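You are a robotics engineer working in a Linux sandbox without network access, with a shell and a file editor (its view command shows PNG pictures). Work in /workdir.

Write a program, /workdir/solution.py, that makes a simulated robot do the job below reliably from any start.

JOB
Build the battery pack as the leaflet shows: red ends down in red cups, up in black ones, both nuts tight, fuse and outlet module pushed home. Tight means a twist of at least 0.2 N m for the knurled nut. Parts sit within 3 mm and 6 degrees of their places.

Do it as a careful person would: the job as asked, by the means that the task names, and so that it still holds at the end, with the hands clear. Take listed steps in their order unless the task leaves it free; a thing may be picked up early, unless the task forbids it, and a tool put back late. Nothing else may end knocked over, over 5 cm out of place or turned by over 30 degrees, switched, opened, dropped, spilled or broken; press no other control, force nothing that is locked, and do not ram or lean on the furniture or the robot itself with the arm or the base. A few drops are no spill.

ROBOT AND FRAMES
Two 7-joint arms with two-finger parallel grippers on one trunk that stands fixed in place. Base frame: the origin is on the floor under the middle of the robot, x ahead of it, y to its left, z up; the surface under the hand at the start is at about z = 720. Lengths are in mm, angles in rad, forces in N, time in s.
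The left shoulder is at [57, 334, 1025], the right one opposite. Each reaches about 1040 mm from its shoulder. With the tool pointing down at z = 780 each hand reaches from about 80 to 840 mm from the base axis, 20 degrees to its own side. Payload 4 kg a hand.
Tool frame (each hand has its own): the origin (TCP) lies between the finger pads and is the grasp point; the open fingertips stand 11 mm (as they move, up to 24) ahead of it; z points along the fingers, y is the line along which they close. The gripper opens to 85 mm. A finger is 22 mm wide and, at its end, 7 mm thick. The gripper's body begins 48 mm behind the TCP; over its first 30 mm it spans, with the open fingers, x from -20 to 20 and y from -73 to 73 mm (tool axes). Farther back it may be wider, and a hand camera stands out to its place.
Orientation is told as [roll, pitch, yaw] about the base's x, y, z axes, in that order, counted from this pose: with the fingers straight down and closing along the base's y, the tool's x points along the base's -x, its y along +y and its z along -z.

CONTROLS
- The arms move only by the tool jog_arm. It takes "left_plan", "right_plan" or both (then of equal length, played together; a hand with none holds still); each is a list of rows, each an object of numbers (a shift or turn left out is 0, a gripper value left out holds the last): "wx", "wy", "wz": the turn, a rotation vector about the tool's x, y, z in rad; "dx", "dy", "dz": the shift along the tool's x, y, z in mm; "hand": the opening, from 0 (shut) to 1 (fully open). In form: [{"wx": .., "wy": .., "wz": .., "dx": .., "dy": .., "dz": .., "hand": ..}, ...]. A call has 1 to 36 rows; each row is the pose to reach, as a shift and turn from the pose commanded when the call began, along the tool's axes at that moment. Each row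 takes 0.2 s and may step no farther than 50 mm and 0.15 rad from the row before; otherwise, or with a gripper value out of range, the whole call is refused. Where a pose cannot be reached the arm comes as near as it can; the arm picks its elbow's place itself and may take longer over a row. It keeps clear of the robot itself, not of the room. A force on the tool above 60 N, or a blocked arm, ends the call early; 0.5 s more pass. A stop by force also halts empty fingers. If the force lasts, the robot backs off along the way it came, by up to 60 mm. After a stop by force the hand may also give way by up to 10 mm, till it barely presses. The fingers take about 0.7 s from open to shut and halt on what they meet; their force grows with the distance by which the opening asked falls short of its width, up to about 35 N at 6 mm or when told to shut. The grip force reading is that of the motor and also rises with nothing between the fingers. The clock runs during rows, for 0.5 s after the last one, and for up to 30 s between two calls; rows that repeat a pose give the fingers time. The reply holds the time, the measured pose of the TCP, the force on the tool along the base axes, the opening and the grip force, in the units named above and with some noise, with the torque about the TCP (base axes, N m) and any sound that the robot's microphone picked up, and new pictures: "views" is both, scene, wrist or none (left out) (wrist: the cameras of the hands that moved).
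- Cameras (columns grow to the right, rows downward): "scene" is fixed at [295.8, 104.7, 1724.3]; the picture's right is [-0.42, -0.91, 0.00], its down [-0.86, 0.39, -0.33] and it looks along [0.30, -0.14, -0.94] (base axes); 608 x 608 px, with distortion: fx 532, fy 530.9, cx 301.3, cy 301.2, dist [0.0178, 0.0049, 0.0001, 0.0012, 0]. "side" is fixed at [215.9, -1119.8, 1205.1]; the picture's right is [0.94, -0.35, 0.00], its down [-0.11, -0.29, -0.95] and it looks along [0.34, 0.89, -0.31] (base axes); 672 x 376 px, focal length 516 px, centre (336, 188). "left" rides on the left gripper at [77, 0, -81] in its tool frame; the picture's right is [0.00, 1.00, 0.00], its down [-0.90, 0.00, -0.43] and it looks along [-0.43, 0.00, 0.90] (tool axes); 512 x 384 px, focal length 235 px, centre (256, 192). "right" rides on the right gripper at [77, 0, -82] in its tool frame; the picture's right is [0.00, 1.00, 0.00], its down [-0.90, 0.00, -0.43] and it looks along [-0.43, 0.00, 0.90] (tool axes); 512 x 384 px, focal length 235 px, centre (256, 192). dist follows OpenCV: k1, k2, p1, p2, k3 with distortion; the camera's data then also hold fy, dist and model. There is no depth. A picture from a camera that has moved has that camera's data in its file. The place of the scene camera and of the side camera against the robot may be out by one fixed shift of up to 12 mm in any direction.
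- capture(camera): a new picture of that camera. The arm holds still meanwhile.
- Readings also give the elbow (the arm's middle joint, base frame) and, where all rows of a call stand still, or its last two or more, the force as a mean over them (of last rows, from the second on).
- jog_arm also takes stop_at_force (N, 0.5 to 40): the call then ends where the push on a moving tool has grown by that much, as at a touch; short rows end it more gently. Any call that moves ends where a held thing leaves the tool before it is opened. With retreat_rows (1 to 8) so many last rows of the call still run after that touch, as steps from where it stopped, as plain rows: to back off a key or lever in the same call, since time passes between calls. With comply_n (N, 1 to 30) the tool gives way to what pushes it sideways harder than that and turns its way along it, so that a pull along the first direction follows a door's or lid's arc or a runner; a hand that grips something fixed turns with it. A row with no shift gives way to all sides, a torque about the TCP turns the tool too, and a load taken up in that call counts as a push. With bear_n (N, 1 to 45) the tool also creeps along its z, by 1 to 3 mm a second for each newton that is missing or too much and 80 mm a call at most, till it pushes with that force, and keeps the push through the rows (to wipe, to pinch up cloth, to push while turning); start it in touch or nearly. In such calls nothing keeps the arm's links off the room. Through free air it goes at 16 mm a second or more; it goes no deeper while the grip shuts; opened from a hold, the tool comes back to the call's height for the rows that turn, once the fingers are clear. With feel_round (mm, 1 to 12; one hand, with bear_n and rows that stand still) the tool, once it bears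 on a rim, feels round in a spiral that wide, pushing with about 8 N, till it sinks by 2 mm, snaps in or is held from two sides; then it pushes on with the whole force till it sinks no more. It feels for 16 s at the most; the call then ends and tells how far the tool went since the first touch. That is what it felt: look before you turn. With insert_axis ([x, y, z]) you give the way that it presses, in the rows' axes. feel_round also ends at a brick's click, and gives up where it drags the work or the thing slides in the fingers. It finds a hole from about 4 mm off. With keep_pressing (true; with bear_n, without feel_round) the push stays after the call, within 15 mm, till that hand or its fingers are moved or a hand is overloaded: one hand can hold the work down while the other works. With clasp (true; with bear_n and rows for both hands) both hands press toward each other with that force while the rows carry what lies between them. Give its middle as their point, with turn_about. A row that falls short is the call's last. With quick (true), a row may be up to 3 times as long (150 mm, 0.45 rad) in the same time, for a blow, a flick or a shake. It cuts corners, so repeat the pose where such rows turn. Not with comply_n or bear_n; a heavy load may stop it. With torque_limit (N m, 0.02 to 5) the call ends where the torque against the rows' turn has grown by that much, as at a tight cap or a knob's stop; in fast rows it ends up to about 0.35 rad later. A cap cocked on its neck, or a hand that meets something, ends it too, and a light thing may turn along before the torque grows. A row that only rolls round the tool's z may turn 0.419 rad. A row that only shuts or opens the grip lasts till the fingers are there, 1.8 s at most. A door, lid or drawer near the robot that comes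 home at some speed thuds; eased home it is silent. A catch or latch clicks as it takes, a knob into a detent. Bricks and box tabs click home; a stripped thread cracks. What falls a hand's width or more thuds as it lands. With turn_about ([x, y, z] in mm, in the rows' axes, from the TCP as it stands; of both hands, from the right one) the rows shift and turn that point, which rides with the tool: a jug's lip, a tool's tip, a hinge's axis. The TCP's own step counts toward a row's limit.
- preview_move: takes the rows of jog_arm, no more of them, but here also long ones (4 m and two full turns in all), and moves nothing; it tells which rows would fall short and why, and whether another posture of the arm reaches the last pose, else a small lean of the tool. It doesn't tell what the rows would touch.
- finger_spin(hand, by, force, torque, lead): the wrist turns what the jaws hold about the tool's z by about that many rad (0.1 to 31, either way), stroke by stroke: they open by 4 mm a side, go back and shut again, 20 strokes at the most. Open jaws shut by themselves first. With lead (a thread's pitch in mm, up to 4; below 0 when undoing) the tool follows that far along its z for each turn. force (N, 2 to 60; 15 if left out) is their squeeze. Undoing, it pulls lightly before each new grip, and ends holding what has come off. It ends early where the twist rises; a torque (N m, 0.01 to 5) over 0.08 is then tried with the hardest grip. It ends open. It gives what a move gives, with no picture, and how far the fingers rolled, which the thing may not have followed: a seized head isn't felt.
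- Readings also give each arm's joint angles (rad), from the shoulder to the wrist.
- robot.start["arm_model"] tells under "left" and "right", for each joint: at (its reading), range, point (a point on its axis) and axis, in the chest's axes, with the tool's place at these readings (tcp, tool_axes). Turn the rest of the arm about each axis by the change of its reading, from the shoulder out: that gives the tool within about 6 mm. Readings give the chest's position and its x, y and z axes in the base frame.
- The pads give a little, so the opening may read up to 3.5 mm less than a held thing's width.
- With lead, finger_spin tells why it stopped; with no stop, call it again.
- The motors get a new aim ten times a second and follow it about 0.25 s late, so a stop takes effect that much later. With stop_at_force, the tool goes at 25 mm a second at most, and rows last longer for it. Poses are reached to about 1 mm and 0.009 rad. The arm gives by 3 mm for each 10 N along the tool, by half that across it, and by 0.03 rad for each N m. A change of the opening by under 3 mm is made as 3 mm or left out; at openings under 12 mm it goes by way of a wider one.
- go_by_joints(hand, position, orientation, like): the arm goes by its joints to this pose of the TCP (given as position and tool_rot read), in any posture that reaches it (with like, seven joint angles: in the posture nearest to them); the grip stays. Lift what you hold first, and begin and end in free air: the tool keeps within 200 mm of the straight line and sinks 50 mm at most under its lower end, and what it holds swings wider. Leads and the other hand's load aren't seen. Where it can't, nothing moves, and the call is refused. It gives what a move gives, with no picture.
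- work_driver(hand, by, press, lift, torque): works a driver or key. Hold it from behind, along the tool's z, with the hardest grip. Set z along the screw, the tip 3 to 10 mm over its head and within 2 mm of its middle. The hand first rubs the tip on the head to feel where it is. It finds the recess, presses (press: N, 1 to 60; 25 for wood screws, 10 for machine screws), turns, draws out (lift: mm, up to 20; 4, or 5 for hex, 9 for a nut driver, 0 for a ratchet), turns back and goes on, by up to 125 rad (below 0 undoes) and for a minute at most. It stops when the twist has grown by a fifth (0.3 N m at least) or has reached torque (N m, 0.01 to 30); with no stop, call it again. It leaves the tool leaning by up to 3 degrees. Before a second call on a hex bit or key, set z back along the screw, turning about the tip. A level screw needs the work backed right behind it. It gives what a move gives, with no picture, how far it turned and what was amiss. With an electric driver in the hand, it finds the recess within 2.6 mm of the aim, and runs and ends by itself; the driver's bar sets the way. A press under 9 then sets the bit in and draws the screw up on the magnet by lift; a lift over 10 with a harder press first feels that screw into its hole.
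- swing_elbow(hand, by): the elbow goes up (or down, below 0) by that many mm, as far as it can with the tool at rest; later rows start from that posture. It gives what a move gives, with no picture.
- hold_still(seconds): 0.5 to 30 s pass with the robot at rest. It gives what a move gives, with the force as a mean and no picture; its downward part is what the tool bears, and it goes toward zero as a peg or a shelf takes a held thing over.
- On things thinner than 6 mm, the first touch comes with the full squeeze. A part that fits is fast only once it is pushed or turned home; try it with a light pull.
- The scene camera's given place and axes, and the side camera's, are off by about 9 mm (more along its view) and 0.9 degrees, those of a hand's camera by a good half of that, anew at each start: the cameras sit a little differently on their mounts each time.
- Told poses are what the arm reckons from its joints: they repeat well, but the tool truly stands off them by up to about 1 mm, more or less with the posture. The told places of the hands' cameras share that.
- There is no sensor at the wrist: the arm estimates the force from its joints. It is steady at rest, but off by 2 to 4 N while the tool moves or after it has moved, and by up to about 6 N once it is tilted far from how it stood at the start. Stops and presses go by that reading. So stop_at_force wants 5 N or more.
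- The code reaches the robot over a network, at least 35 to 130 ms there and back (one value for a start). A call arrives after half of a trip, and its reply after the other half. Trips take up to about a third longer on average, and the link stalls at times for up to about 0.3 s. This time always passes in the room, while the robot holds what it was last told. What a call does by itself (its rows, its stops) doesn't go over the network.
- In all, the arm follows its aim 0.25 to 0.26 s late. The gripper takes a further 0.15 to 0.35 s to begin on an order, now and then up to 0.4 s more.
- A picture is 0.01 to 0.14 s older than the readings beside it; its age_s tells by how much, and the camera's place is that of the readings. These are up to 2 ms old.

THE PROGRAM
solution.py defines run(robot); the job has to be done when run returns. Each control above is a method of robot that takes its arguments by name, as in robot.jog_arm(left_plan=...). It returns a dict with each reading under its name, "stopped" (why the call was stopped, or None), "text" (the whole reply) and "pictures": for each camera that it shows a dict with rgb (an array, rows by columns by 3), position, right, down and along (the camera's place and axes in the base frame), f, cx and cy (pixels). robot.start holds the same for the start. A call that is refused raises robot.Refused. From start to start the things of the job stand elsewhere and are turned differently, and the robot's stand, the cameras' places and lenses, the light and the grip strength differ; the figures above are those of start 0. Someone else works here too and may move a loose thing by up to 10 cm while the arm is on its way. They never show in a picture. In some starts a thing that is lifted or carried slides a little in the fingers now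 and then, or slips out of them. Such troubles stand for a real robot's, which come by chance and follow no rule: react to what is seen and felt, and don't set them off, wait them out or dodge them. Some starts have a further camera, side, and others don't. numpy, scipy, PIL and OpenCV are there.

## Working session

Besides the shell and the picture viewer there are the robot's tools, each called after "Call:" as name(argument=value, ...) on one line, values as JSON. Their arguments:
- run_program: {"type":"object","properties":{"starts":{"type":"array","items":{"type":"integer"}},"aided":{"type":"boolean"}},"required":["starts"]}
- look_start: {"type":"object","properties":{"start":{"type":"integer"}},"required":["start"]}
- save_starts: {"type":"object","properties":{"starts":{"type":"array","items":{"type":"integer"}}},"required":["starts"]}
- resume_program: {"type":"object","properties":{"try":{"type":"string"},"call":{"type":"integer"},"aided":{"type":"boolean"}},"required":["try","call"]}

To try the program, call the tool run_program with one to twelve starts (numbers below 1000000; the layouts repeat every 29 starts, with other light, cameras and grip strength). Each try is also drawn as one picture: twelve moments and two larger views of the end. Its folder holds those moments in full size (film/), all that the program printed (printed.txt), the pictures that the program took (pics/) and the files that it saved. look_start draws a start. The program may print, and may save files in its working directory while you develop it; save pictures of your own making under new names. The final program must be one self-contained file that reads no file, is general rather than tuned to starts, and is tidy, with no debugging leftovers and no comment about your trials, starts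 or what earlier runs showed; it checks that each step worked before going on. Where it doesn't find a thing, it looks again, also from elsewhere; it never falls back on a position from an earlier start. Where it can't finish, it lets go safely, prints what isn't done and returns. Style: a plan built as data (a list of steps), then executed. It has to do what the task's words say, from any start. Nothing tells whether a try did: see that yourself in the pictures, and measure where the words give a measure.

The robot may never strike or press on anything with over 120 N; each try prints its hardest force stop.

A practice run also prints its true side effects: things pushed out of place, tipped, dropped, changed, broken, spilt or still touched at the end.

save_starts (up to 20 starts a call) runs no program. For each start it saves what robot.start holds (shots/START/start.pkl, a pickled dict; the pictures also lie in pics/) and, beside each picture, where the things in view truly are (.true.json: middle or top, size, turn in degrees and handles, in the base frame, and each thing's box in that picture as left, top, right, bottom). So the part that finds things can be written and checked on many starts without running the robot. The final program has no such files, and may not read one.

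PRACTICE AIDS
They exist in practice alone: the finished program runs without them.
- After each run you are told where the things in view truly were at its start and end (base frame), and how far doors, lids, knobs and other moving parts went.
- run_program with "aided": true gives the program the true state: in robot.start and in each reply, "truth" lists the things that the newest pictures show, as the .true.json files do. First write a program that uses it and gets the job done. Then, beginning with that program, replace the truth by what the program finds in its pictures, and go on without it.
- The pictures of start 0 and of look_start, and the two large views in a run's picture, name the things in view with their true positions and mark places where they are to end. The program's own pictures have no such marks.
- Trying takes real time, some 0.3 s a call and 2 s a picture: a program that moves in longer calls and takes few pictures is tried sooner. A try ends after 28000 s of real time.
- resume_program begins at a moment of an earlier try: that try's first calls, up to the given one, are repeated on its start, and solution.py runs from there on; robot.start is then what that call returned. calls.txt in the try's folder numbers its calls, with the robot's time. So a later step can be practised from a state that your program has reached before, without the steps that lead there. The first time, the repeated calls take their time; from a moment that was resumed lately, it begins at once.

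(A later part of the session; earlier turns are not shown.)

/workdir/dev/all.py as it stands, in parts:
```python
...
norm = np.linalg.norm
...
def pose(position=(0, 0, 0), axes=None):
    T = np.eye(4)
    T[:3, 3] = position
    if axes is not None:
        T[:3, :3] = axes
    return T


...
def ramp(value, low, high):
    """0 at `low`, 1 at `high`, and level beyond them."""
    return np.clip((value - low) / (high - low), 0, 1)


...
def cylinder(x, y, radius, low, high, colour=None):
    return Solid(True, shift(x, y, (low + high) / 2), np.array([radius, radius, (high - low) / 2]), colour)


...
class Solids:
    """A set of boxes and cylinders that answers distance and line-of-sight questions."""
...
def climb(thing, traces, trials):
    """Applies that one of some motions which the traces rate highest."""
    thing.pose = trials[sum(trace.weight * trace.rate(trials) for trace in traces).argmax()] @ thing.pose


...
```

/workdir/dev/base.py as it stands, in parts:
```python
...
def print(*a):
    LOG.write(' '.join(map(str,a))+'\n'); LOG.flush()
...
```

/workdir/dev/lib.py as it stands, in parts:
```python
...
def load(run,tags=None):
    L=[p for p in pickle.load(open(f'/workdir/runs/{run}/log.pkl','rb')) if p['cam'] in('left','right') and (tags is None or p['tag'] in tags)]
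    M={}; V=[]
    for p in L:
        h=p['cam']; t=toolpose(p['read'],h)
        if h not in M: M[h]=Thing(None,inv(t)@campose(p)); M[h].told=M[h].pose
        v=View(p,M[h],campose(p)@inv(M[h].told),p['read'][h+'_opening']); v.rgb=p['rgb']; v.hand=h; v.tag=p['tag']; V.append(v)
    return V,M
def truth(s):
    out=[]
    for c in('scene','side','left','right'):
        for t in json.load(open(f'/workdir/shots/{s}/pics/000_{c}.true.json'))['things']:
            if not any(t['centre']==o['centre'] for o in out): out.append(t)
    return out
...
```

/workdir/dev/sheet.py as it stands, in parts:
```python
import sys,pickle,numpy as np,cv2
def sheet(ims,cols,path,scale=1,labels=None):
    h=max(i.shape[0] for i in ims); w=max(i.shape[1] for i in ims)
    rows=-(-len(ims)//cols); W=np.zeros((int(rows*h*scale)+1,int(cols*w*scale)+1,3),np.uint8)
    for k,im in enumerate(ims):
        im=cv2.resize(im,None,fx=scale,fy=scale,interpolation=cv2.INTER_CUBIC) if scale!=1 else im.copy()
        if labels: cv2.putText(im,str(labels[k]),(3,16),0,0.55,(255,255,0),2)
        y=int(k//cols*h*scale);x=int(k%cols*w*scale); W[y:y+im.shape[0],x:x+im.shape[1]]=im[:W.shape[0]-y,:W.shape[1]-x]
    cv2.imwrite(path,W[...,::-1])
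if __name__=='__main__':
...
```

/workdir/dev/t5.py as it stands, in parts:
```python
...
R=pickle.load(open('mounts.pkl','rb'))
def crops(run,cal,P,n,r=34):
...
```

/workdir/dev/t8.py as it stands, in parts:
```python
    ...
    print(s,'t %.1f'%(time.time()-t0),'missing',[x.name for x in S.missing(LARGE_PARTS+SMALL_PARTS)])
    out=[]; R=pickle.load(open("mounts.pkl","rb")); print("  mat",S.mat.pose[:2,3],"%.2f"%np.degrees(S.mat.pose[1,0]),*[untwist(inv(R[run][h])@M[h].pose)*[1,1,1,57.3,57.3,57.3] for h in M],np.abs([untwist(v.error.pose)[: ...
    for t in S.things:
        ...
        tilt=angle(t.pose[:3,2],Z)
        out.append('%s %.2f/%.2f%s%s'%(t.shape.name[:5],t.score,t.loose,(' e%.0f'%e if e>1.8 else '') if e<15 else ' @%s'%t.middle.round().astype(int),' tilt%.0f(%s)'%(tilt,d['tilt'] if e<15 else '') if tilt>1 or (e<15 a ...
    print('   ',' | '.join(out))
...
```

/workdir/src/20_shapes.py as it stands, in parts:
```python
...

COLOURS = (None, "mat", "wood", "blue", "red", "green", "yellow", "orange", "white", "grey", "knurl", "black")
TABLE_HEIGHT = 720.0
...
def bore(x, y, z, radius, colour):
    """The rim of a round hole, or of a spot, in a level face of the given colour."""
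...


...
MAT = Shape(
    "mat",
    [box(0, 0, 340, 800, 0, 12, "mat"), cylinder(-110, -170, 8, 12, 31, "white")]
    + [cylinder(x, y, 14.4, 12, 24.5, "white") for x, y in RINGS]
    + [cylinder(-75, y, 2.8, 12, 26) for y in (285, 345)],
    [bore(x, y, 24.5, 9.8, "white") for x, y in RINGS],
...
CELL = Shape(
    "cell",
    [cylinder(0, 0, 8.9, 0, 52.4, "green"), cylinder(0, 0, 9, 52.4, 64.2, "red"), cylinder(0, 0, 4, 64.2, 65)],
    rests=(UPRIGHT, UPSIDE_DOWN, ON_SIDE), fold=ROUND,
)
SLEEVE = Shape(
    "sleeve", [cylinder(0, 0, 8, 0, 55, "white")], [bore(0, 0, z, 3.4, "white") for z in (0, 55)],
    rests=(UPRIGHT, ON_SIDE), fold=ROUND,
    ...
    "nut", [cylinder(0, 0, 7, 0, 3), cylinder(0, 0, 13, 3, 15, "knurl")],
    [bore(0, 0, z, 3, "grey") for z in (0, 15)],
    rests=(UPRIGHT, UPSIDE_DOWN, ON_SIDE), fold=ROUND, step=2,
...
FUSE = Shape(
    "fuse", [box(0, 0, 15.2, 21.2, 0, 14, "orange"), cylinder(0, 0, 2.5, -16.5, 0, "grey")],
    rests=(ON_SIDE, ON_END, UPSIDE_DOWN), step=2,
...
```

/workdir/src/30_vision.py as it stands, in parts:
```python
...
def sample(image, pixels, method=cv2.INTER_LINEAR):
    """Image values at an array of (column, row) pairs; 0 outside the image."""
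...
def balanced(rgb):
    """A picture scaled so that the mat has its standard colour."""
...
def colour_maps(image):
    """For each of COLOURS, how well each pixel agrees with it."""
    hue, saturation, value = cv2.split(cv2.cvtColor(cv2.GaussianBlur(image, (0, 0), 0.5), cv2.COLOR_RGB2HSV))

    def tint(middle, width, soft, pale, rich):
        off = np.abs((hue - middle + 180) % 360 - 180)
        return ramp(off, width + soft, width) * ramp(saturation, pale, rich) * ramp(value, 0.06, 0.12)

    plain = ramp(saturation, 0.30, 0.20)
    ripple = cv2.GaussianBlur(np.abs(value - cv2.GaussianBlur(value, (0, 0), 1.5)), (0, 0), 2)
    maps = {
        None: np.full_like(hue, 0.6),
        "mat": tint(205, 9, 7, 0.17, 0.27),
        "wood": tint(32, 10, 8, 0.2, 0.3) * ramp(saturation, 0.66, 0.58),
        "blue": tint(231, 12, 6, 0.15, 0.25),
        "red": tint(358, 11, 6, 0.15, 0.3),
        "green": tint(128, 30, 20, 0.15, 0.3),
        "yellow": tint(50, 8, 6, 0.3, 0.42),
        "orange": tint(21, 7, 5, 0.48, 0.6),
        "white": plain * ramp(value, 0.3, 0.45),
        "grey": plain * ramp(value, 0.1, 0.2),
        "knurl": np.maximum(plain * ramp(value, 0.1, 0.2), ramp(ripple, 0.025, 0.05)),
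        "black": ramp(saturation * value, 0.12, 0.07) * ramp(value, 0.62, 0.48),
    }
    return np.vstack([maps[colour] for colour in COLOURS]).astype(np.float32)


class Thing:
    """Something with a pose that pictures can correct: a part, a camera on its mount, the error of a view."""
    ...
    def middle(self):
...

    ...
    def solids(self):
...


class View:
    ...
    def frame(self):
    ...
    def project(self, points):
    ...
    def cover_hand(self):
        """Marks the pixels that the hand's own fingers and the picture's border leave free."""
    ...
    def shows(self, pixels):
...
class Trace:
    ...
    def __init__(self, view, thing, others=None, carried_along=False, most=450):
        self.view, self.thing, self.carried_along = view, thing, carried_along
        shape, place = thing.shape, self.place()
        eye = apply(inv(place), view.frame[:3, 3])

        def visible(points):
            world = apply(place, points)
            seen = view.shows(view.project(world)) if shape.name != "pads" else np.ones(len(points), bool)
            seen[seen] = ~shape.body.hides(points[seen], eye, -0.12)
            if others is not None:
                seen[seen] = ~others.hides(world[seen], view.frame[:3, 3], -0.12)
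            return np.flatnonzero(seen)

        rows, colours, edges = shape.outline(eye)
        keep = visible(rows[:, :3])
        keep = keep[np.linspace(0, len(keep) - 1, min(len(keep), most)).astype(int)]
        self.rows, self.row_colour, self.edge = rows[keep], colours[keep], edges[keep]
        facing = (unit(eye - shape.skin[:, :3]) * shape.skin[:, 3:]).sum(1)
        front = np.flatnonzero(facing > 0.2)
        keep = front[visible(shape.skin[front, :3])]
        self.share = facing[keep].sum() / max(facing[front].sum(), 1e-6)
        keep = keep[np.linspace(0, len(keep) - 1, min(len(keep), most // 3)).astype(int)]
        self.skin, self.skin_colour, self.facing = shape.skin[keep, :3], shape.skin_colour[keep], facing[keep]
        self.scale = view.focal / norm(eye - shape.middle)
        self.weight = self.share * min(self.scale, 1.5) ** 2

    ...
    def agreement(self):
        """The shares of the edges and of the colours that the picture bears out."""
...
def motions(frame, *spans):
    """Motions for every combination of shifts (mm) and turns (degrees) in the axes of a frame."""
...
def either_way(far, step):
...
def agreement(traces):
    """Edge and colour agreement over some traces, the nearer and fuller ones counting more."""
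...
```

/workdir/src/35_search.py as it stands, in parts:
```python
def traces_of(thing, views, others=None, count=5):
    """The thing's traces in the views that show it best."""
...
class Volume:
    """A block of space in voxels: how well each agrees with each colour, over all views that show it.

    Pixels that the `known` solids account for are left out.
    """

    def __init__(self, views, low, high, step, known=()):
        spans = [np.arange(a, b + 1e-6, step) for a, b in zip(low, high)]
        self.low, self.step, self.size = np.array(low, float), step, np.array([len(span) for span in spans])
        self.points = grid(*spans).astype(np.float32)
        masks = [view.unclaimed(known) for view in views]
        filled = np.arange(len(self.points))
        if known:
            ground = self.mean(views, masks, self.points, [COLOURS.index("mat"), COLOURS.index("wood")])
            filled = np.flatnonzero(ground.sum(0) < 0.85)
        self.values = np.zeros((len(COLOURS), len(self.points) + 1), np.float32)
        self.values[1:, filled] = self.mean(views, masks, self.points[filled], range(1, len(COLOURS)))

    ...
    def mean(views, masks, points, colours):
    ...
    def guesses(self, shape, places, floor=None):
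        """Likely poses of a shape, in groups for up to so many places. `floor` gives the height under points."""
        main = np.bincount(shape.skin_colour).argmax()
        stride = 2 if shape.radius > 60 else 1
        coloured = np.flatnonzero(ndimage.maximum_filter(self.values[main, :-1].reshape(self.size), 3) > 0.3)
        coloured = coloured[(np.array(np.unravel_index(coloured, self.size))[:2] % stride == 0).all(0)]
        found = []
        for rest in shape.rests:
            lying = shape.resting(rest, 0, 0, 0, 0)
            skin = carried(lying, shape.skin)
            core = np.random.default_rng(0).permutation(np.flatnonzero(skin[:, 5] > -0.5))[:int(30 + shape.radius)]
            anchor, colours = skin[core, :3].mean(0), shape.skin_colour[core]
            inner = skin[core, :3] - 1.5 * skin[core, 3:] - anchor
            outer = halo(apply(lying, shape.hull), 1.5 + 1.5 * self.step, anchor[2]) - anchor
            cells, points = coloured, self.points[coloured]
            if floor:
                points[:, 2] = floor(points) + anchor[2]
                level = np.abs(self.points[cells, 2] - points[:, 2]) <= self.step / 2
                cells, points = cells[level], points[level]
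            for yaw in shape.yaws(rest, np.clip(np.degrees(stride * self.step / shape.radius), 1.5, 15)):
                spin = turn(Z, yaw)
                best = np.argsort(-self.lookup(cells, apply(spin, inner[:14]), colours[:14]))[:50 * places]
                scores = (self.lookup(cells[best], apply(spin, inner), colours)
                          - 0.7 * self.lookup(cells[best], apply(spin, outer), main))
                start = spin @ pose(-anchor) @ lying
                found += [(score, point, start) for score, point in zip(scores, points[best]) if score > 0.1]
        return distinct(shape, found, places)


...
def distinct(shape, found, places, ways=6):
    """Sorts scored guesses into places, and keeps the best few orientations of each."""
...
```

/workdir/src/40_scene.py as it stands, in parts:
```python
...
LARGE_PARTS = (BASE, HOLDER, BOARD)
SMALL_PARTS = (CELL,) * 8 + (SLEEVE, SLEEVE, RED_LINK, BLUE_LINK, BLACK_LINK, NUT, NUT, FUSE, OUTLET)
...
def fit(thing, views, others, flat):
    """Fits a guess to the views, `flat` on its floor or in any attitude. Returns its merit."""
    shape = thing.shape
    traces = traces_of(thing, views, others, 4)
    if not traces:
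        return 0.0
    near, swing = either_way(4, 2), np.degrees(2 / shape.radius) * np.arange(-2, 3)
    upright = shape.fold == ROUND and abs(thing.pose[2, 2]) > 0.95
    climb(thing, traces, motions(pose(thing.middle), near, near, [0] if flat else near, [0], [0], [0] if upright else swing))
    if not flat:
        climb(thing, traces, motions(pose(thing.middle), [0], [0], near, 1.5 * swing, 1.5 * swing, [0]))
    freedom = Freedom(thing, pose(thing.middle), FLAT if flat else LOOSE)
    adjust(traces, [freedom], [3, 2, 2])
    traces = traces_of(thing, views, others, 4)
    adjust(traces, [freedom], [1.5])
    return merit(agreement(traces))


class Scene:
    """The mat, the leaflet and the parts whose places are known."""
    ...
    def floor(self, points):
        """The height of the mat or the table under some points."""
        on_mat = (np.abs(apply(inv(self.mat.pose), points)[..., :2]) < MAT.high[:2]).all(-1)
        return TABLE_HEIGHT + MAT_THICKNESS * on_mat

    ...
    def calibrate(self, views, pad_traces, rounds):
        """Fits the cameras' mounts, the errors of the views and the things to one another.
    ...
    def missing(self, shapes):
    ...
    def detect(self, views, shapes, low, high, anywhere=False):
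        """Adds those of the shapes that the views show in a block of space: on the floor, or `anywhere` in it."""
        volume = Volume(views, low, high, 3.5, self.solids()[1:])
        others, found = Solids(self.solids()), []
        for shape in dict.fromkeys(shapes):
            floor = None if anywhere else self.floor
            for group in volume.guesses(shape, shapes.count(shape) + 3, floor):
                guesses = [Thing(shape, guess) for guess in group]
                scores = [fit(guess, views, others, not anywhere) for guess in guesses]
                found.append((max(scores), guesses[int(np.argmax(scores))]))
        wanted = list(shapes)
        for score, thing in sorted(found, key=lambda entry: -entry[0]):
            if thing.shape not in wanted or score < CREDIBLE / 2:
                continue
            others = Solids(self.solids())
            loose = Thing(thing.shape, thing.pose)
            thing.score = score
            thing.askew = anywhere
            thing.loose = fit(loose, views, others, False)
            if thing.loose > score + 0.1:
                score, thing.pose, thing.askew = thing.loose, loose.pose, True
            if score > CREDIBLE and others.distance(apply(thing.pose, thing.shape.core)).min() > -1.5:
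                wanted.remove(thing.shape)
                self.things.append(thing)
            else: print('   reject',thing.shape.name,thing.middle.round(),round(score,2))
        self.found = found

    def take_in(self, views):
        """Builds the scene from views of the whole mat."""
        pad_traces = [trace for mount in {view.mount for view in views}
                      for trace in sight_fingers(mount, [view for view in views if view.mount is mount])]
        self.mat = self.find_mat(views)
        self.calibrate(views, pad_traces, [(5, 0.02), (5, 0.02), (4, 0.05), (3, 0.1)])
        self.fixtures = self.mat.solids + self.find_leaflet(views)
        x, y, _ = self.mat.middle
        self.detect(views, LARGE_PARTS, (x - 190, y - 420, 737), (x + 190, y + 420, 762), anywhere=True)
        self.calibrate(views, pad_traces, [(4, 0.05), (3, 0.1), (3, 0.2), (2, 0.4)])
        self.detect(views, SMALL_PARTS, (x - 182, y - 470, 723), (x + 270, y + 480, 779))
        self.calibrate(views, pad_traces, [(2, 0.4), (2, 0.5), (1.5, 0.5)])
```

```bash
cd /workdir/dev; cat > t9.py <<'EOF'
from t5 import *
ims=[]
def hsv(s,P):
    V,M=load('006_start%d'%s); out=[]
    for h,m in M.items(): m.pose=R['006_start%d'%s][h]
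    for v in sorted(V,key=lambda v:norm(v.frame[:3,3]-P)):
        v.cover_hand(); u=v.project(np.array([P],float))
        if v.shows(u)[0] and len(out)<4: out.append(cv2.cvtColor(sample(cv2.blur(balanced(v.rgb),(3,3)),u)[None],cv2.COLOR_RGB2HSV)[0,0])
    print(s,P,*out)
print([t['centre'] for t in truth(16) if 'sleeve' in t['name']],[t['centre'] for t in truth(3) if 'nut' in t['name']],[t['centre'] for t in truth(21) if 'nut' in t['name']],[t['centre'] for t in truth(13) if 'cell' in t['name']])
sl=[t['centre'] for t in truth(16) if 'sleeve' in t['name']]
for s,P,r in((3,(790,-480,740),40),(13,(854,312,752),50),(16,sl[0],45),(16,sl[1],45),(21,(850,-330,733),30),(8,(550,40,750),100),(4,[t['centre'] for t in truth(4) if 'blue' in t['name']][0],50),(14,(520,-228,740),30)):
    ims+=crops('006_start%d'%s,'006_start%d'%s,np.array(P,float),3,r)
sheet(ims,6,'/workdir/v/s.png',0.9)
for s in (8,14,0): hsv(s,np.array([530,truth(s)[0]['centre'][1]*0+[t for t in truth(s) if t['name']=='cell holder'][0]['centre'][1]+70,750.]))
for s in (0,4,8,14): hsv(s,np.array([t['centre'] for t in truth(s) if 'blue' in t['name']][0])+[0,0,5.])
for s,P in ((0,(812,-252,748)),(14,(520,-228,748))): hsv(s,np.array(P,float)+[0,0,0])
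EOF
python t9.py
```

```text
[[491.0, -5.0, 760.0], [536.0, 145.0, 760.0]] [[821.0, -314.0, 739.0]] [[538.0, -129.0, 739.0]] [[741.0, 205.0, 764.0], [640.0, 385.0, 764.0], [806.0, 359.0, 764.0], [638.0, 147.0, 764.0], [577.0, 256.0, 764.0], [866.0, 311.0, 729.0], [729.0, 397.0, 764.0], [871.0, -25.0, 752.0], [550.0, 140.0, 750.0]]
8 [530. 110. 750.] [59.38  0.43  0.71] [58.57  0.23  0.68] [59.86  0.28  0.67] [60.47  0.36  0.68]
14 [530. 110. 750.] [49.71  0.55  0.84] [60.98  0.38  0.8 ] [57.85  0.38  0.82] [55.28  0.46  0.83]
0 [530. 160. 750.] [42.42  0.77  0.7 ] [50.4   0.57  0.9 ] [55.85  0.38  0.89] [56.92  0.53  0.89]
0 [ 750. -327.  742.] [216.63   0.46   0.81] [213.47   0.33   0.79] [216.46   0.56   0.76] [216.52   0.63   0.77]
4 [ 770. -320.  742.] [216.65   0.51   0.81] [208.8    0.32   0.79] [215.7    0.55   0.78] [218.51   0.6    0.86]
8 [ 760. -353.  742.] [216.18   0.47   0.84] [214.98   0.35   0.84] [216.74   0.6    0.78] [218.73   0.64   0.84]
14 [ 788. -308.  742.] [217.38   0.55   0.78] [215.97   0.36   0.82] [216.76   0.58   0.79] [218.16   0.61   0.86]
0 [ 812. -252.  748.] [25.8   0.16  0.62] [211.22   0.19   0.68] [13.34  0.17  0.62] [18.67  0.32  0.77]
14 [ 520. -228.  748.] [29.53  0.19  0.54] [24.79  0.11  0.57] [21.64  0.22  0.42] [208.61   0.2    0.56]
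```

View /workdir/v/s.png

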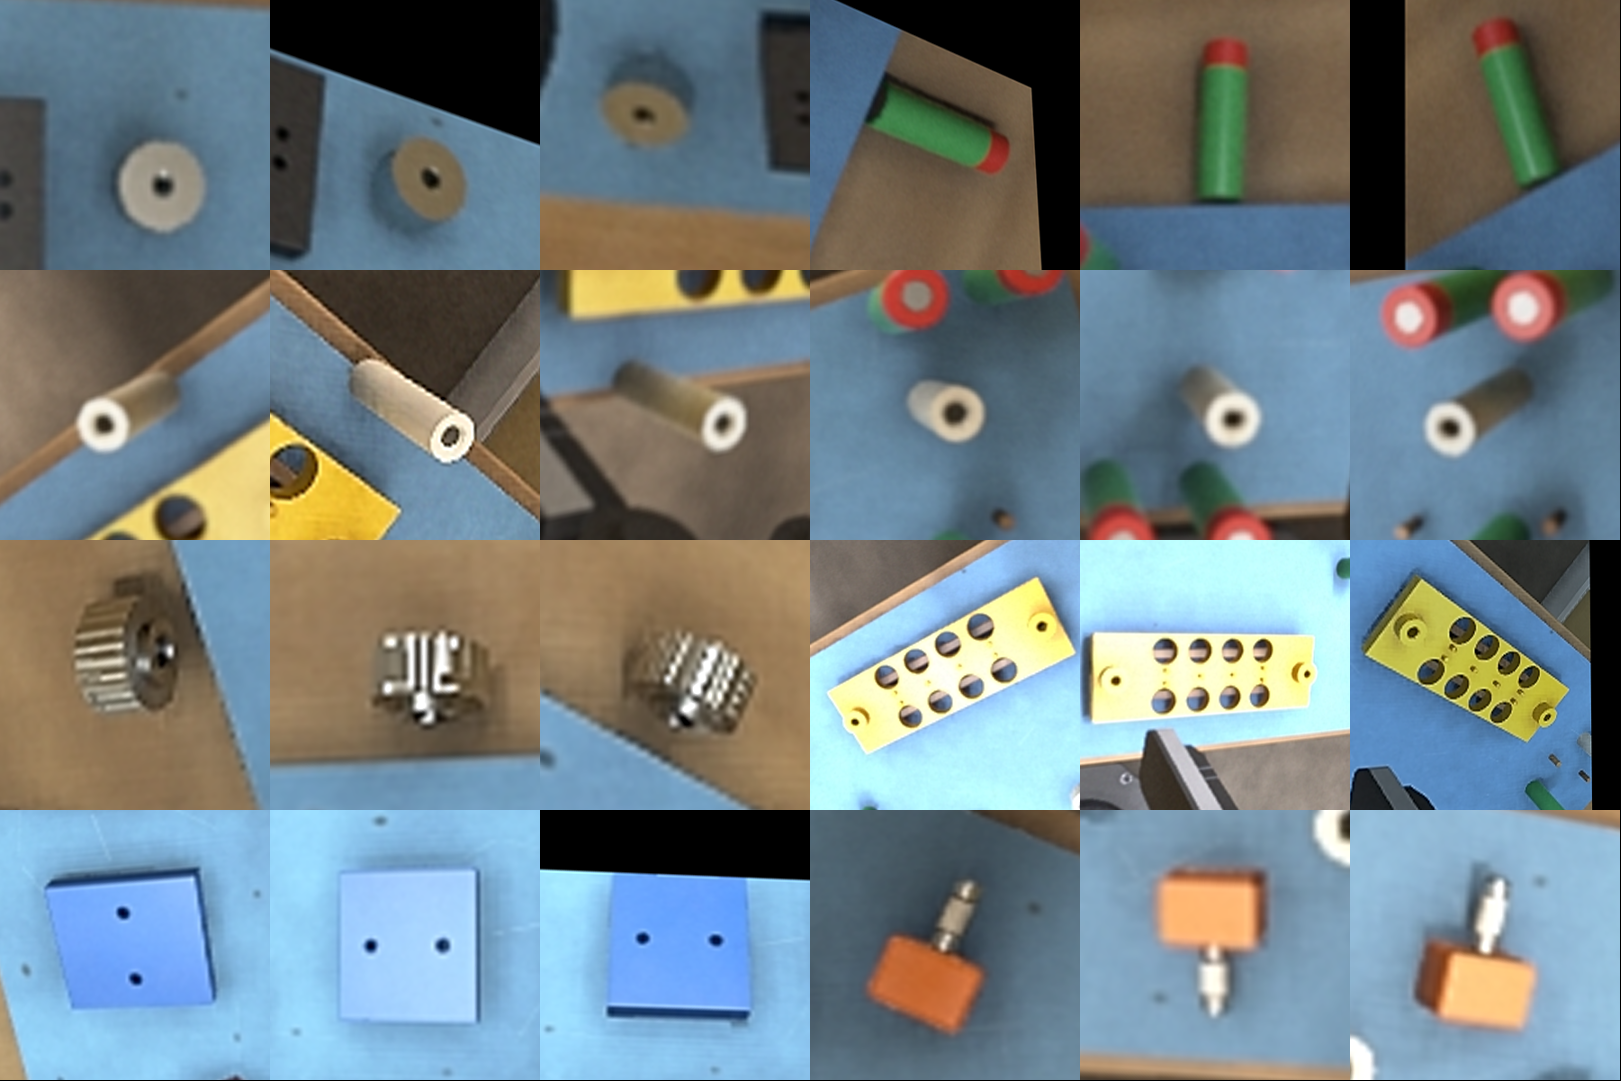

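```bash
cd /workdir; python - <<'EOF'
p='src/30_vision.py'; s=open(p).read()
s=s.replace('"blue": tint(231, 12, 6, 0.15, 0.25)','"blue": tint(230, 15, 4, 0.15, 0.25)')
s=s.replace('"yellow": tint(50, 8, 6, 0.3, 0.42)','"yellow": np.maximum(tint(50, 8, 6, 0.3, 0.42), tint(58, 7, 5, 0.14, 0.24))')
s=s.replace('''        "knurl": np.maximum(plain * ramp(value, 0.1, 0.2), ramp(ripple, 0.025, 0.05)),
''','''        "metal": metal,
        "knurl": np.maximum(metal, ramp(ripple, 0.025, 0.05)),
''')
s=s.replace('''    maps = {
''','''    metal = np.maximum(plain, 0.7 * tint(42, 14, 8, 0.1, 0.2) * ramp(saturation, 0.56, 0.42)) * ramp(value, 0.1, 0.2)
    maps = {
''')
open(p,'w').write(s)
p='src/20_shapes.py'; s=open(p).read()
s=s.replace('"grey", "knurl", "black")','"grey", "metal", "knurl", "black")')
s=s.replace('"sleeve", [cylinder(0, 0, 8, 0, 55, "white")], [bore(0, 0, z, 3.4, "white") for z in (0, 55)]','"sleeve", [cylinder(0, 0, 8, 0, 55, "metal")], [bore(0, 0, z, 3.4, "metal") for z in (0, 55)]')
s=s.replace('[bore(0, 0, z, 3, "grey") for z in (0, 15)]','[bore(0, 0, z, 3, "metal") for z in (0, 15)]')
s=s.replace('cylinder(0, 0, 2.5, -16.5, 0, "grey")','cylinder(0, 0, 2.5, -16.5, 0, "metal")')
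open(p,'w').write(s)
p='src/35_search.py'; s=open(p).read()
s=s.replace('''    Pixels that the `known` solids account for are left out.
''','''    Pixels that the `known` solids account for are left out. `floor` gives the height of the floor under points.
''')
s=s.replace("step, known=()):","step, known=(), floor=None):")
s=s.replace('''        if known:
            ground = self.mean(views, masks, self.points, [COLOURS.index("mat"), COLOURS.index("wood")])
            filled = np.flatnonzero(ground.sum(0) < 0.85)
''','''        if floor:
            mat, wood = self.mean(views, masks, self.points, [COLOURS.index("mat"), COLOURS.index("wood")])
            filled = np.flatnonzero(mat + wood * (floor(self.points) == TABLE_HEIGHT) < 0.85)
''')
s=s.replace('''        return distinct(shape, found, places)''','''        return distinct(shape, found, places)''')
open(p,'w').write(s)
p='src/40_scene.py'; s=open(p).read()
s=s.replace("< MAT.high[:2]).all(-1)","< MAT.high[:2] + 4).all(-1)")
s=s.replace("3.5, self.solids()[1:])","3.5, self.solids()[1:], self.floor)")
s=s.replace('''        self.detect(views, SMALL_PARTS, (x - 182, y - 470, 723), (x + 270, y + 480, 779))
        self.calibrate(views, pad_traces, [(2, 0.4), (2, 0.5), (1.5, 0.5)])
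''','''        self.detect(views, SMALL_PARTS, (x - 182, y - 470, 723), (x + 270, y + 480, 779))
        self.calibrate(views, pad_traces, [(2, 0.4), (2, 0.5), (1.5, 0.5)])
        for anywhere in (False, True):
            if self.missing(LARGE_PARTS + SMALL_PARTS):
                print('  again', anywhere, [s.name for s in self.missing(LARGE_PARTS + SMALL_PARTS)])
                self.detect(views, self.missing(LARGE_PARTS + SMALL_PARTS), (x - 182, y - 470, 723), (x + 270, y + 480, 779), anywhere)
''')
open(p,'w').write(s)
EOF
cd dev; cat > t12.py <<'EOF'
from lib import *
s=13; V,M=load('006_start%d'%s); S=Scene(); S.take_in(V)
for t in S.things:
    if norm(t.middle[:2]-[866,311])<30: S.things.remove(t)
vol=Volume(V,(800,250,723),(930,380,779),3.5,S.solids()[1:],S.floor)
for g in vol.guesses(CELL,4,S.floor):
    for G in g:
        t=Thing(CELL,G); m=t.middle; sc=fit(t,V,Solids(S.solids()),True); print(m,G[:3,2],'->',t.middle,t.pose[:3,2],sc,[(round(x.share,2),x.agreement()) for x in traces_of(t,V,Solids(S.solids()),4)])
    print()
print([(x.frame[:3,3],x.half) for x in S.fixtures[-1:]])
EOF
python t12.py
```

```text
   reject cell [854. 312. 729.] 0.42
   reject cell [867. 313. 729.] 0.38
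   reject cell [843. 312. 729.] 0.25
   reject cell [752. 407. 741.] 0.2
  again False ['cell']
[868.79 309.36 728.88] [1.   0.05 0.  ] -> [866.42 311.05 728.88] [ 1.   -0.04  0.  ] 0.5756497734786103 [(np.float64(0.95), array([0.63, 0.86])), (np.float64(1.0), array([0.69, 0.91])), (np.float64(1.0), array([0.54, 0.9 ])), (np.float64(0.84), array([0.59, 0.72]))]
[860.72 309.58 728.88] [-1.  0.  0.] -> [853.66 311.58 728.88] [-1.    0.04  0.  ] 0.4232657658239287 [(np.float64(0.92), array([0.5 , 0.75])), (np.float64(0.99), array([0.51, 0.8 ])), (np.float64(0.95), array([0.38, 0.82])), (np.float64(0.85), array([0.58, 0.66]))]

[853.72 309.58 728.88] [-1.  0.  0.] -> [853.65 311.56 728.88] [-1.    0.04  0.  ] 0.4245604757374834 [(np.float64(0.92), array([0.5 , 0.75])), (np.float64(0.99), array([0.51, 0.8 ])), (np.float64(0.95), array([0.39, 0.82])), (np.float64(0.85), array([0.58, 0.66]))]
[854.78 309.48 728.88] [ 1.   -0.05  0.  ] -> [862.79 311.12 728.88] [ 1.   -0.04  0.  ] 0.34618655026192396 [(np.float64(0.88), array([0.35, 0.84])), (np.float64(0.99), array([0.45, 0.86])), (np.float64(0.99), array([0.32, 0.86])), (np.float64(0.79), array([0.42, 0.73]))]

[839.71 312.84 728.88] [-0.98  0.2   0.  ] -> [843.3  311.96 728.88] [-1.    0.05  0.  ] 0.2561052667745951 [(np.float64(0.92), array([0.3 , 0.65])), (np.float64(0.98), array([0.36, 0.68])), (np.float64(0.91), array([0.23, 0.7 ])), (np.float64(0.84), array([0.41, 0.62]))]
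[838.29 313.09 752.5 ] [0. 0. 1.] -> [843.6  310.67 752.5 ] [ 0. -0.  1.] 0.13511722489605657 [(np.float64(0.96), array([0.18, 0.49])), (np.float64(1.0), array([0.32, 0.3 ])), (np.float64(0.99), array([0.09, 0.33])), (np.float64(0.89), array([0.18, 0.53]))]
[839.53 303.16 728.88] [-0.88 -0.48  0.  ] -> [839.69 304.1  728.88] [-0.98 -0.22  0.  ] 0.13082596386822132 [(np.float64(0.91), array([0.16, 0.47])), (np.float64(0.97), array([0.22, 0.48])), (np.float64(0.89), array([0.14, 0.54])), (np.float64(0.84), array([0.24, 0.48]))]
[835.   313.84 752.5 ] [ 0.  0. -1.] -> [839.56 310.6  752.5 ] [ 0. -0. -1.] 0.18984812920481134 [(np.float64(0.9), array([0.24, 0.75])), (np.float64(0.97), array([0.31, 0.89])), (np.float64(0.97), array([0.13, 0.24])), (np.float64(0.87), array([0.24, 0.48]))]

[882.78 309.48 728.88] [ 1.   -0.05  0.  ] -> [878.14 310.62 728.88] [ 1.   -0.03  0.  ] 0.26267717923765144 [(np.float64(1.0), array([0.34, 0.68])), (np.float64(1.0), array([0.34, 0.64])), (np.float64(1.0), array([0.22, 0.63])), (np.float64(1.0), array([0.42, 0.66]))]
[883.08 319.2  728.88] [0.8 0.6 0. ] -> [881.87 322.58 728.88] [0.86 0.52 0.  ] 0.08521303919277892 [(np.float64(0.84), array([0.13, 0.48])), (np.float64(1.0), array([0.15, 0.4 ])), (np.float64(1.0), array([0.12, 0.47])), (np.float64(1.0), array([0.11, 0.42]))]

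[(array([1017.01,  -78.43,  847.67]), array([ 20., 212., 150.]))]
```

```bash
cd /workdir; python - <<'EOF'
p='src/30_vision.py'; s=open(p).read()
s=s.replace('''        self.skin, self.skin_colour, self.facing = shape.skin[keep, :3], shape.skin_colour[keep], facing[keep]
''','''        self.skin, self.skin_colour = shape.skin[keep, :3], shape.skin_colour[keep]
        self.facing = facing[keep] / (np.bincount(self.skin_colour)[self.skin_colour] + 15)
''')
open(p,'w').write(s)
p='src/40_scene.py'; s=open(p).read()
s=s.replace('''    upright = shape.fold''','''    climb(thing, traces, motions(pose(thing.middle), either_way(10, 2.5), either_way(10, 2.5), [0], [0], [0], [0]))
    upright = shape.fold''')
s=s.replace("near, swing = either_way(4, 2),","near, swing = either_way(3, 1.5),")
open(p,'w').write(s)
EOF
cd dev; sed -i 's/; print("  mat".*$//' t8.py; sed -i "s/out.append('%s %.2f\/%.2f%s%s'%(t.shape.name\[:5\],t.score,t.loose,/out.append('%s %.2f%s%s'%(t.shape.name[:3],max(t.score,t.loose*t.askew),/" t8.py
(python t8.py "(0,1,2,3,4,8)" > o1.txt 2>&1 &  python t8.py "(9,13,14,16,17,21)" > o2.txt 2>&1; wait); cat o1.txt o2.txt
```

```text
   reject cell [567. 394. 729.] 0.61
   reject cell [567. 394. 729.] 0.61
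0 t 20.0 missing []
    hol 0.81 | boa 0.62 | bas 0.62 @[719 -40 788] | bla 0.84 | sle 0.84 | red 0.84 | blu 0.83 | sle 0.81 | nut 0.78 @[ 562 -143  740] | out 0.76 @[ 558 -391  747] | cel 0.72 | cel 0.71 | cel 0.70 | nut 0.70 | cel 0.69 | cel 0.66 | cel 0.61 tilt90(90) | cel 0.61 | cel 0.59 | fus 0.51 @[ 812 -252  740] tilt90()
    next: [('black link', 0.84), ('red link', 0.84), ('cell', 0.61), ('cell', 0.61)]
1 t 22.7 missing []
    hol 0.78 | boa 0.73 | bas 0.63 @[721 -90 788] | red 0.89 | sle 0.85 | blu 0.85 | nut 0.83 @[ 551 -180  740] | bla 0.81 | sle 0.81 | nut 0.76 | cel 0.75 | fus 0.69 @[ 855 -378  728] tilt90() | cel 0.67 | cel 0.66 | cel 0.64 | cel 0.62 | cel 0.62 | cel 0.56 | cel 0.56 | out 0.55 @[ 893 -311  735] tilt180()
    next: [('red link', 0.89), ('black link', 0.81), ('fuse', 0.69), ('fuse', 0.68)]
   reject cell [698. 224. 765.] 0.61
   reject sleeve [ 769. -335.  737.] 0.7
   reject sleeve [ 769. -335.  737.] 0.69
   reject sleeve [487. 296. 740.] 0.26
   reject sleeve [487. 312. 740.] 0.25
  again False ['sleeve']
   reject sleeve [ 488. -128.  719.] 0.47
   reject sleeve [487. 317. 740.] 0.26
   reject sleeve [486. 277. 748.] 0.25
   reject sleeve [487. 296. 740.] 0.25
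  again True ['sleeve']
2 t 28.3 missing []
    hol 0.76 | boa 0.73 | bas 0.60 @[720 -40 788] | blu 0.89 | red 0.86 | bla 0.81 | sle 0.73 | nut 0.70 @[ 790 -132  740] | cel 0.68 | cel 0.67 | cel 0.67 | cel 0.65 | nut 0.65 | cel 0.64 | fus 0.63 @[ 548 -235  740] tilt90() | cel 0.62 | cel 0.60 | cel 0.59 | out 0.56 @[ 892 -236  735] tilt180() | sle 0.81
    next: [('sleeve', 0.3), ('sleeve', 0.29), ('sleeve', 0.26)]
   reject sleeve [ 772. -436.  734.] 0.64
   reject sleeve [ 772. -436.  734.] 0.66
   reject sleeve [ 482. -364.  740.] 0.25
   reject sleeve [ 829. -315.  760.] 0.25
  again False ['sleeve']
3 t 24.2 missing []
    hol 0.80 | boa 0.71 e2 | bas 0.62 @[ 721 -140  788] | sle 0.84 | red 0.84 | bla 0.83 | blu 0.91 e2 | out 0.77 @[ 542 -280  747] | cel 0.75 | cel 0.74 | nut 0.72 | cel 0.71 | cel 0.68 | cel 0.65 | cel 0.64 | cel 0.60 | fus 0.70 @[ 524 -481  739] tilt93() | cel 0.58 tilt90(90) | nut 0.58 @[ 775 -486  740] | sle 0.79
    next: [('sleeve', 0.34), ('sleeve', 0.31), ('sleeve', 0.28)]
   reject sleeve [ 770. -396.  737.] 0.7
   reject sleeve [ 770. -396.  736.] 0.7
   reject sleeve [487. 101. 718.] 0.54
   reject sleeve [ 516. -322.  740.] 0.25
  again False ['sleeve']
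4 t 25.8 missing []
    hol 0.76 | boa 0.74 | bas 0.62 @[720 -90 788] | red 0.88 | sle 0.85 | bla 0.83 | nut 0.79 | out 0.77 @[ 525 -321  747] | nut 0.77 @[ 563 -402  740] | cel 0.75 | cel 0.72 | cel 0.70 | cel 0.69 | cel 0.69 | cel 0.68 | cel 0.66 | blu 0.63 | fus 0.62 @[ 514 -174  740] tilt90() | cel 0.53 tilt90(90) | sle 0.79
    next: [('sleeve', 0.34), ('sleeve', 0.3), ('sleeve', 0.17)]
   reject cell [639. -92. 765.] 0.75
8 t 17.3 missing []
    boa 0.72 | hol 0.65 | bas 0.62 @[721 -90 788] | bla 0.85 | blu 0.82 | nut 0.82 @[ 516 -227  740] | red 0.82 | out 0.79 @[ 583 -423  747] | sle 0.78 | nut 0.76 | cel 0.76 | sle 0.76 tilt90(90) | fus 0.64 @[ 527 -423  740] tilt90() | cel 0.57 | cel 0.56 | cel 0.53 | cel 0.53 | cel 0.49 | cel 0.46 | cel 0.41
    next: [('black link', 0.85), ('red link', 0.77), ('cell', 0.75), ('black link', 0.52)]
9 t 21.6 missing []
    hol 0.76 | boa 0.71 | bas 0.63 @[ 720 -140  788] | red 0.89 | blu 0.87 | bla 0.86 | nut 0.83 @[ 511 -231  740] | sle 0.82 | nut 0.81 | out 0.80 @[ 559 -372  747] | sle 0.75 | cel 0.70 | cel 0.69 | cel 0.68 | cel 0.68 | fus 0.66 @[ 541 -272  740] tilt90() | cel 0.66 | cel 0.64 | cel 0.62 | cel 0.52
    next: [('sleeve', 0.75), ('fuse', 0.66), ('fuse', 0.66), ('red link', 0.58)]
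   reject cell [866. 311. 729.] 0.54
   reject cell [866. 311. 729.] 0.53
   reject cell [854. 312. 729.] 0.35
  again False ['cell']
13 t 24.3 missing []
    hol 0.74 | boa 0.74 | bas 0.58 @[720  10 788] | bla 0.88 | sle 0.87 | blu 0.87 | red 0.85 | out 0.84 @[ 532 -323  747] | sle 0.80 | cel 0.71 | cel 0.70 | cel 0.69 | nut 0.68 @[550 -80 740] | cel 0.68 | cel 0.66 | cel 0.65 | nut 0.65 | fus 0.59 @[ 735 -332  740] tilt90() | cel 0.54 tilt90(90) | cel 0.57
    next: [('cell', 0.17), ('cell', 0.09), ('cell', 0.07)]
   reject sleeve [600. 351. 728.] 0.8
   reject sleeve [600. 351. 727.] 0.76
   reject sleeve [ 769. -396.  737.] 0.71
   reject sleeve [ 769. -396.  737.] 0.73
  again False ['sleeve']
   reject sleeve [488. 119. 728.] 0.26
   reject sleeve [ 481. -410.  734.] 0.35
   reject sleeve [487. 313. 748.] 0.23
   reject sleeve [ 481. -354.  740.] 0.22
  again True ['sleeve']
   reject sleeve [ 482. -379.  734.] 0.36
   reject sleeve [ 482. -386.  734.] 0.33
   reject sleeve [ 482. -386.  734.] 0.33
   reject sleeve [477.  -5. 779.] 0.26
14 t 26.3 missing ['sleeve']
    hol 0.77 | boa 0.74 | bas 0.64 @[720 -91 788] | red 0.87 | blu 0.86 | bla 0.86 | nut 0.83 @[ 563 -193  740] | sle 0.80 tilt90(90) | out 0.79 @[ 513 -321  747] | nut 0.72 | cel 0.65 | cel 0.64 | cel 0.63 | cel 0.62 | cel 0.62 | cel 0.59 | cel 0.59 | cel 0.59 | fus 0.46 @[ 521 -228  740] tilt90()
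    next: [('sleeve', 0.36), ('sleeve', 0.33), ('sleeve', 0.33), ('sleeve', 0.26)]
   reject cell [502. 180. 765.] 0.59
16 t 19.6 missing []
    boa 0.73 | hol 0.70 | bas 0.65 @[ 721 -190  788] | red 0.87 | bla 0.86 | blu 0.85 | nut 0.83 @[ 549 -404  740] | out 0.82 @[ 552 -518  747] | sle 0.82 | nut 0.81 | sle 0.74 | cel 0.73 | fus 0.72 @[ 565 -456  740] tilt90() | cel 0.69 | cel 0.67 | cel 0.66 | cel 0.64 | cel 0.62 | cel 0.59 | cel 0.58
    next: [('red link', 0.87), ('black link', 0.86), ('fuse', 0.67), ('fuse', 0.65)]
17 t 22.6 missing []
    hol 0.77 | boa 0.69 | bas 0.62 @[720 -90 788] | blu 0.88 | out 0.82 @[ 528 -423  747] | red 0.82 | sle 0.81 | bla 0.80 | nut 0.76 @[ 631 -164  740] | fus 0.74 @[ 850 -422  728] tilt90() | sle 0.74 tilt90(90) | cel 0.73 | cel 0.73 | nut 0.72 | cel 0.69 | cel 0.68 | cel 0.68 | cel 0.67 | cel 0.64 | cel 0.73 tilt102(101)
    next: [('black link', 0.8), ('fuse', 0.74), ('fuse', 0.74), ('cell', 0.52)]
21 t 20.5 missing []
    hol 0.81 e2 | boa 0.71 e2 | bas 0.58 @[720 -91 788] | red 0.91 | blu 0.90 | bla 0.88 | sle 0.85 | nut 0.79 e2 | cel 0.79 | out 0.76 @[ 592 -408  747] | sle 0.74 e2 | nut 0.72 @[ 851 -335  733] tilt90() | cel 0.72 | cel 0.71 e2 | cel 0.70 | cel 0.69 e2 | fus 0.67 @[ 567 -289  740] tilt90() | cel 0.65 | cel 0.58 e2 | cel 0.69 tilt85(85)
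    next: [('red link', 0.91), ('black link', 0.88), ('fuse', 0.67), ('fuse', 0.51)]
```

```bash
cd /workdir/dev; cat > t12.py <<'EOF'
from lib import *
s=14; V,M=load('006_start%d'%s); R=pickle.load(open('mounts.pkl','rb'))['006_start%d'%s]
for h in M: M[h].pose=R[h]
print([t['centre'] for t in truth(s) if 'sleeve' in t['name']])
k=COLOURS.index('metal'); ims=[]
for i in (6,7,9,11):
    v=V[i]; ims.append(v.rgb); 
for i in (6,7,9,11):
    v=V[i]; ims.append(np.dstack([(v.colours[k*384:][:384]*255).astype(np.uint8)]*3))
sheet(ims,4,'/workdir/v/s.png')
EOF
python t12.py
```

```text
[[600.0, 351.0, 727.0], [827.0, 144.0, 760.0]]
```

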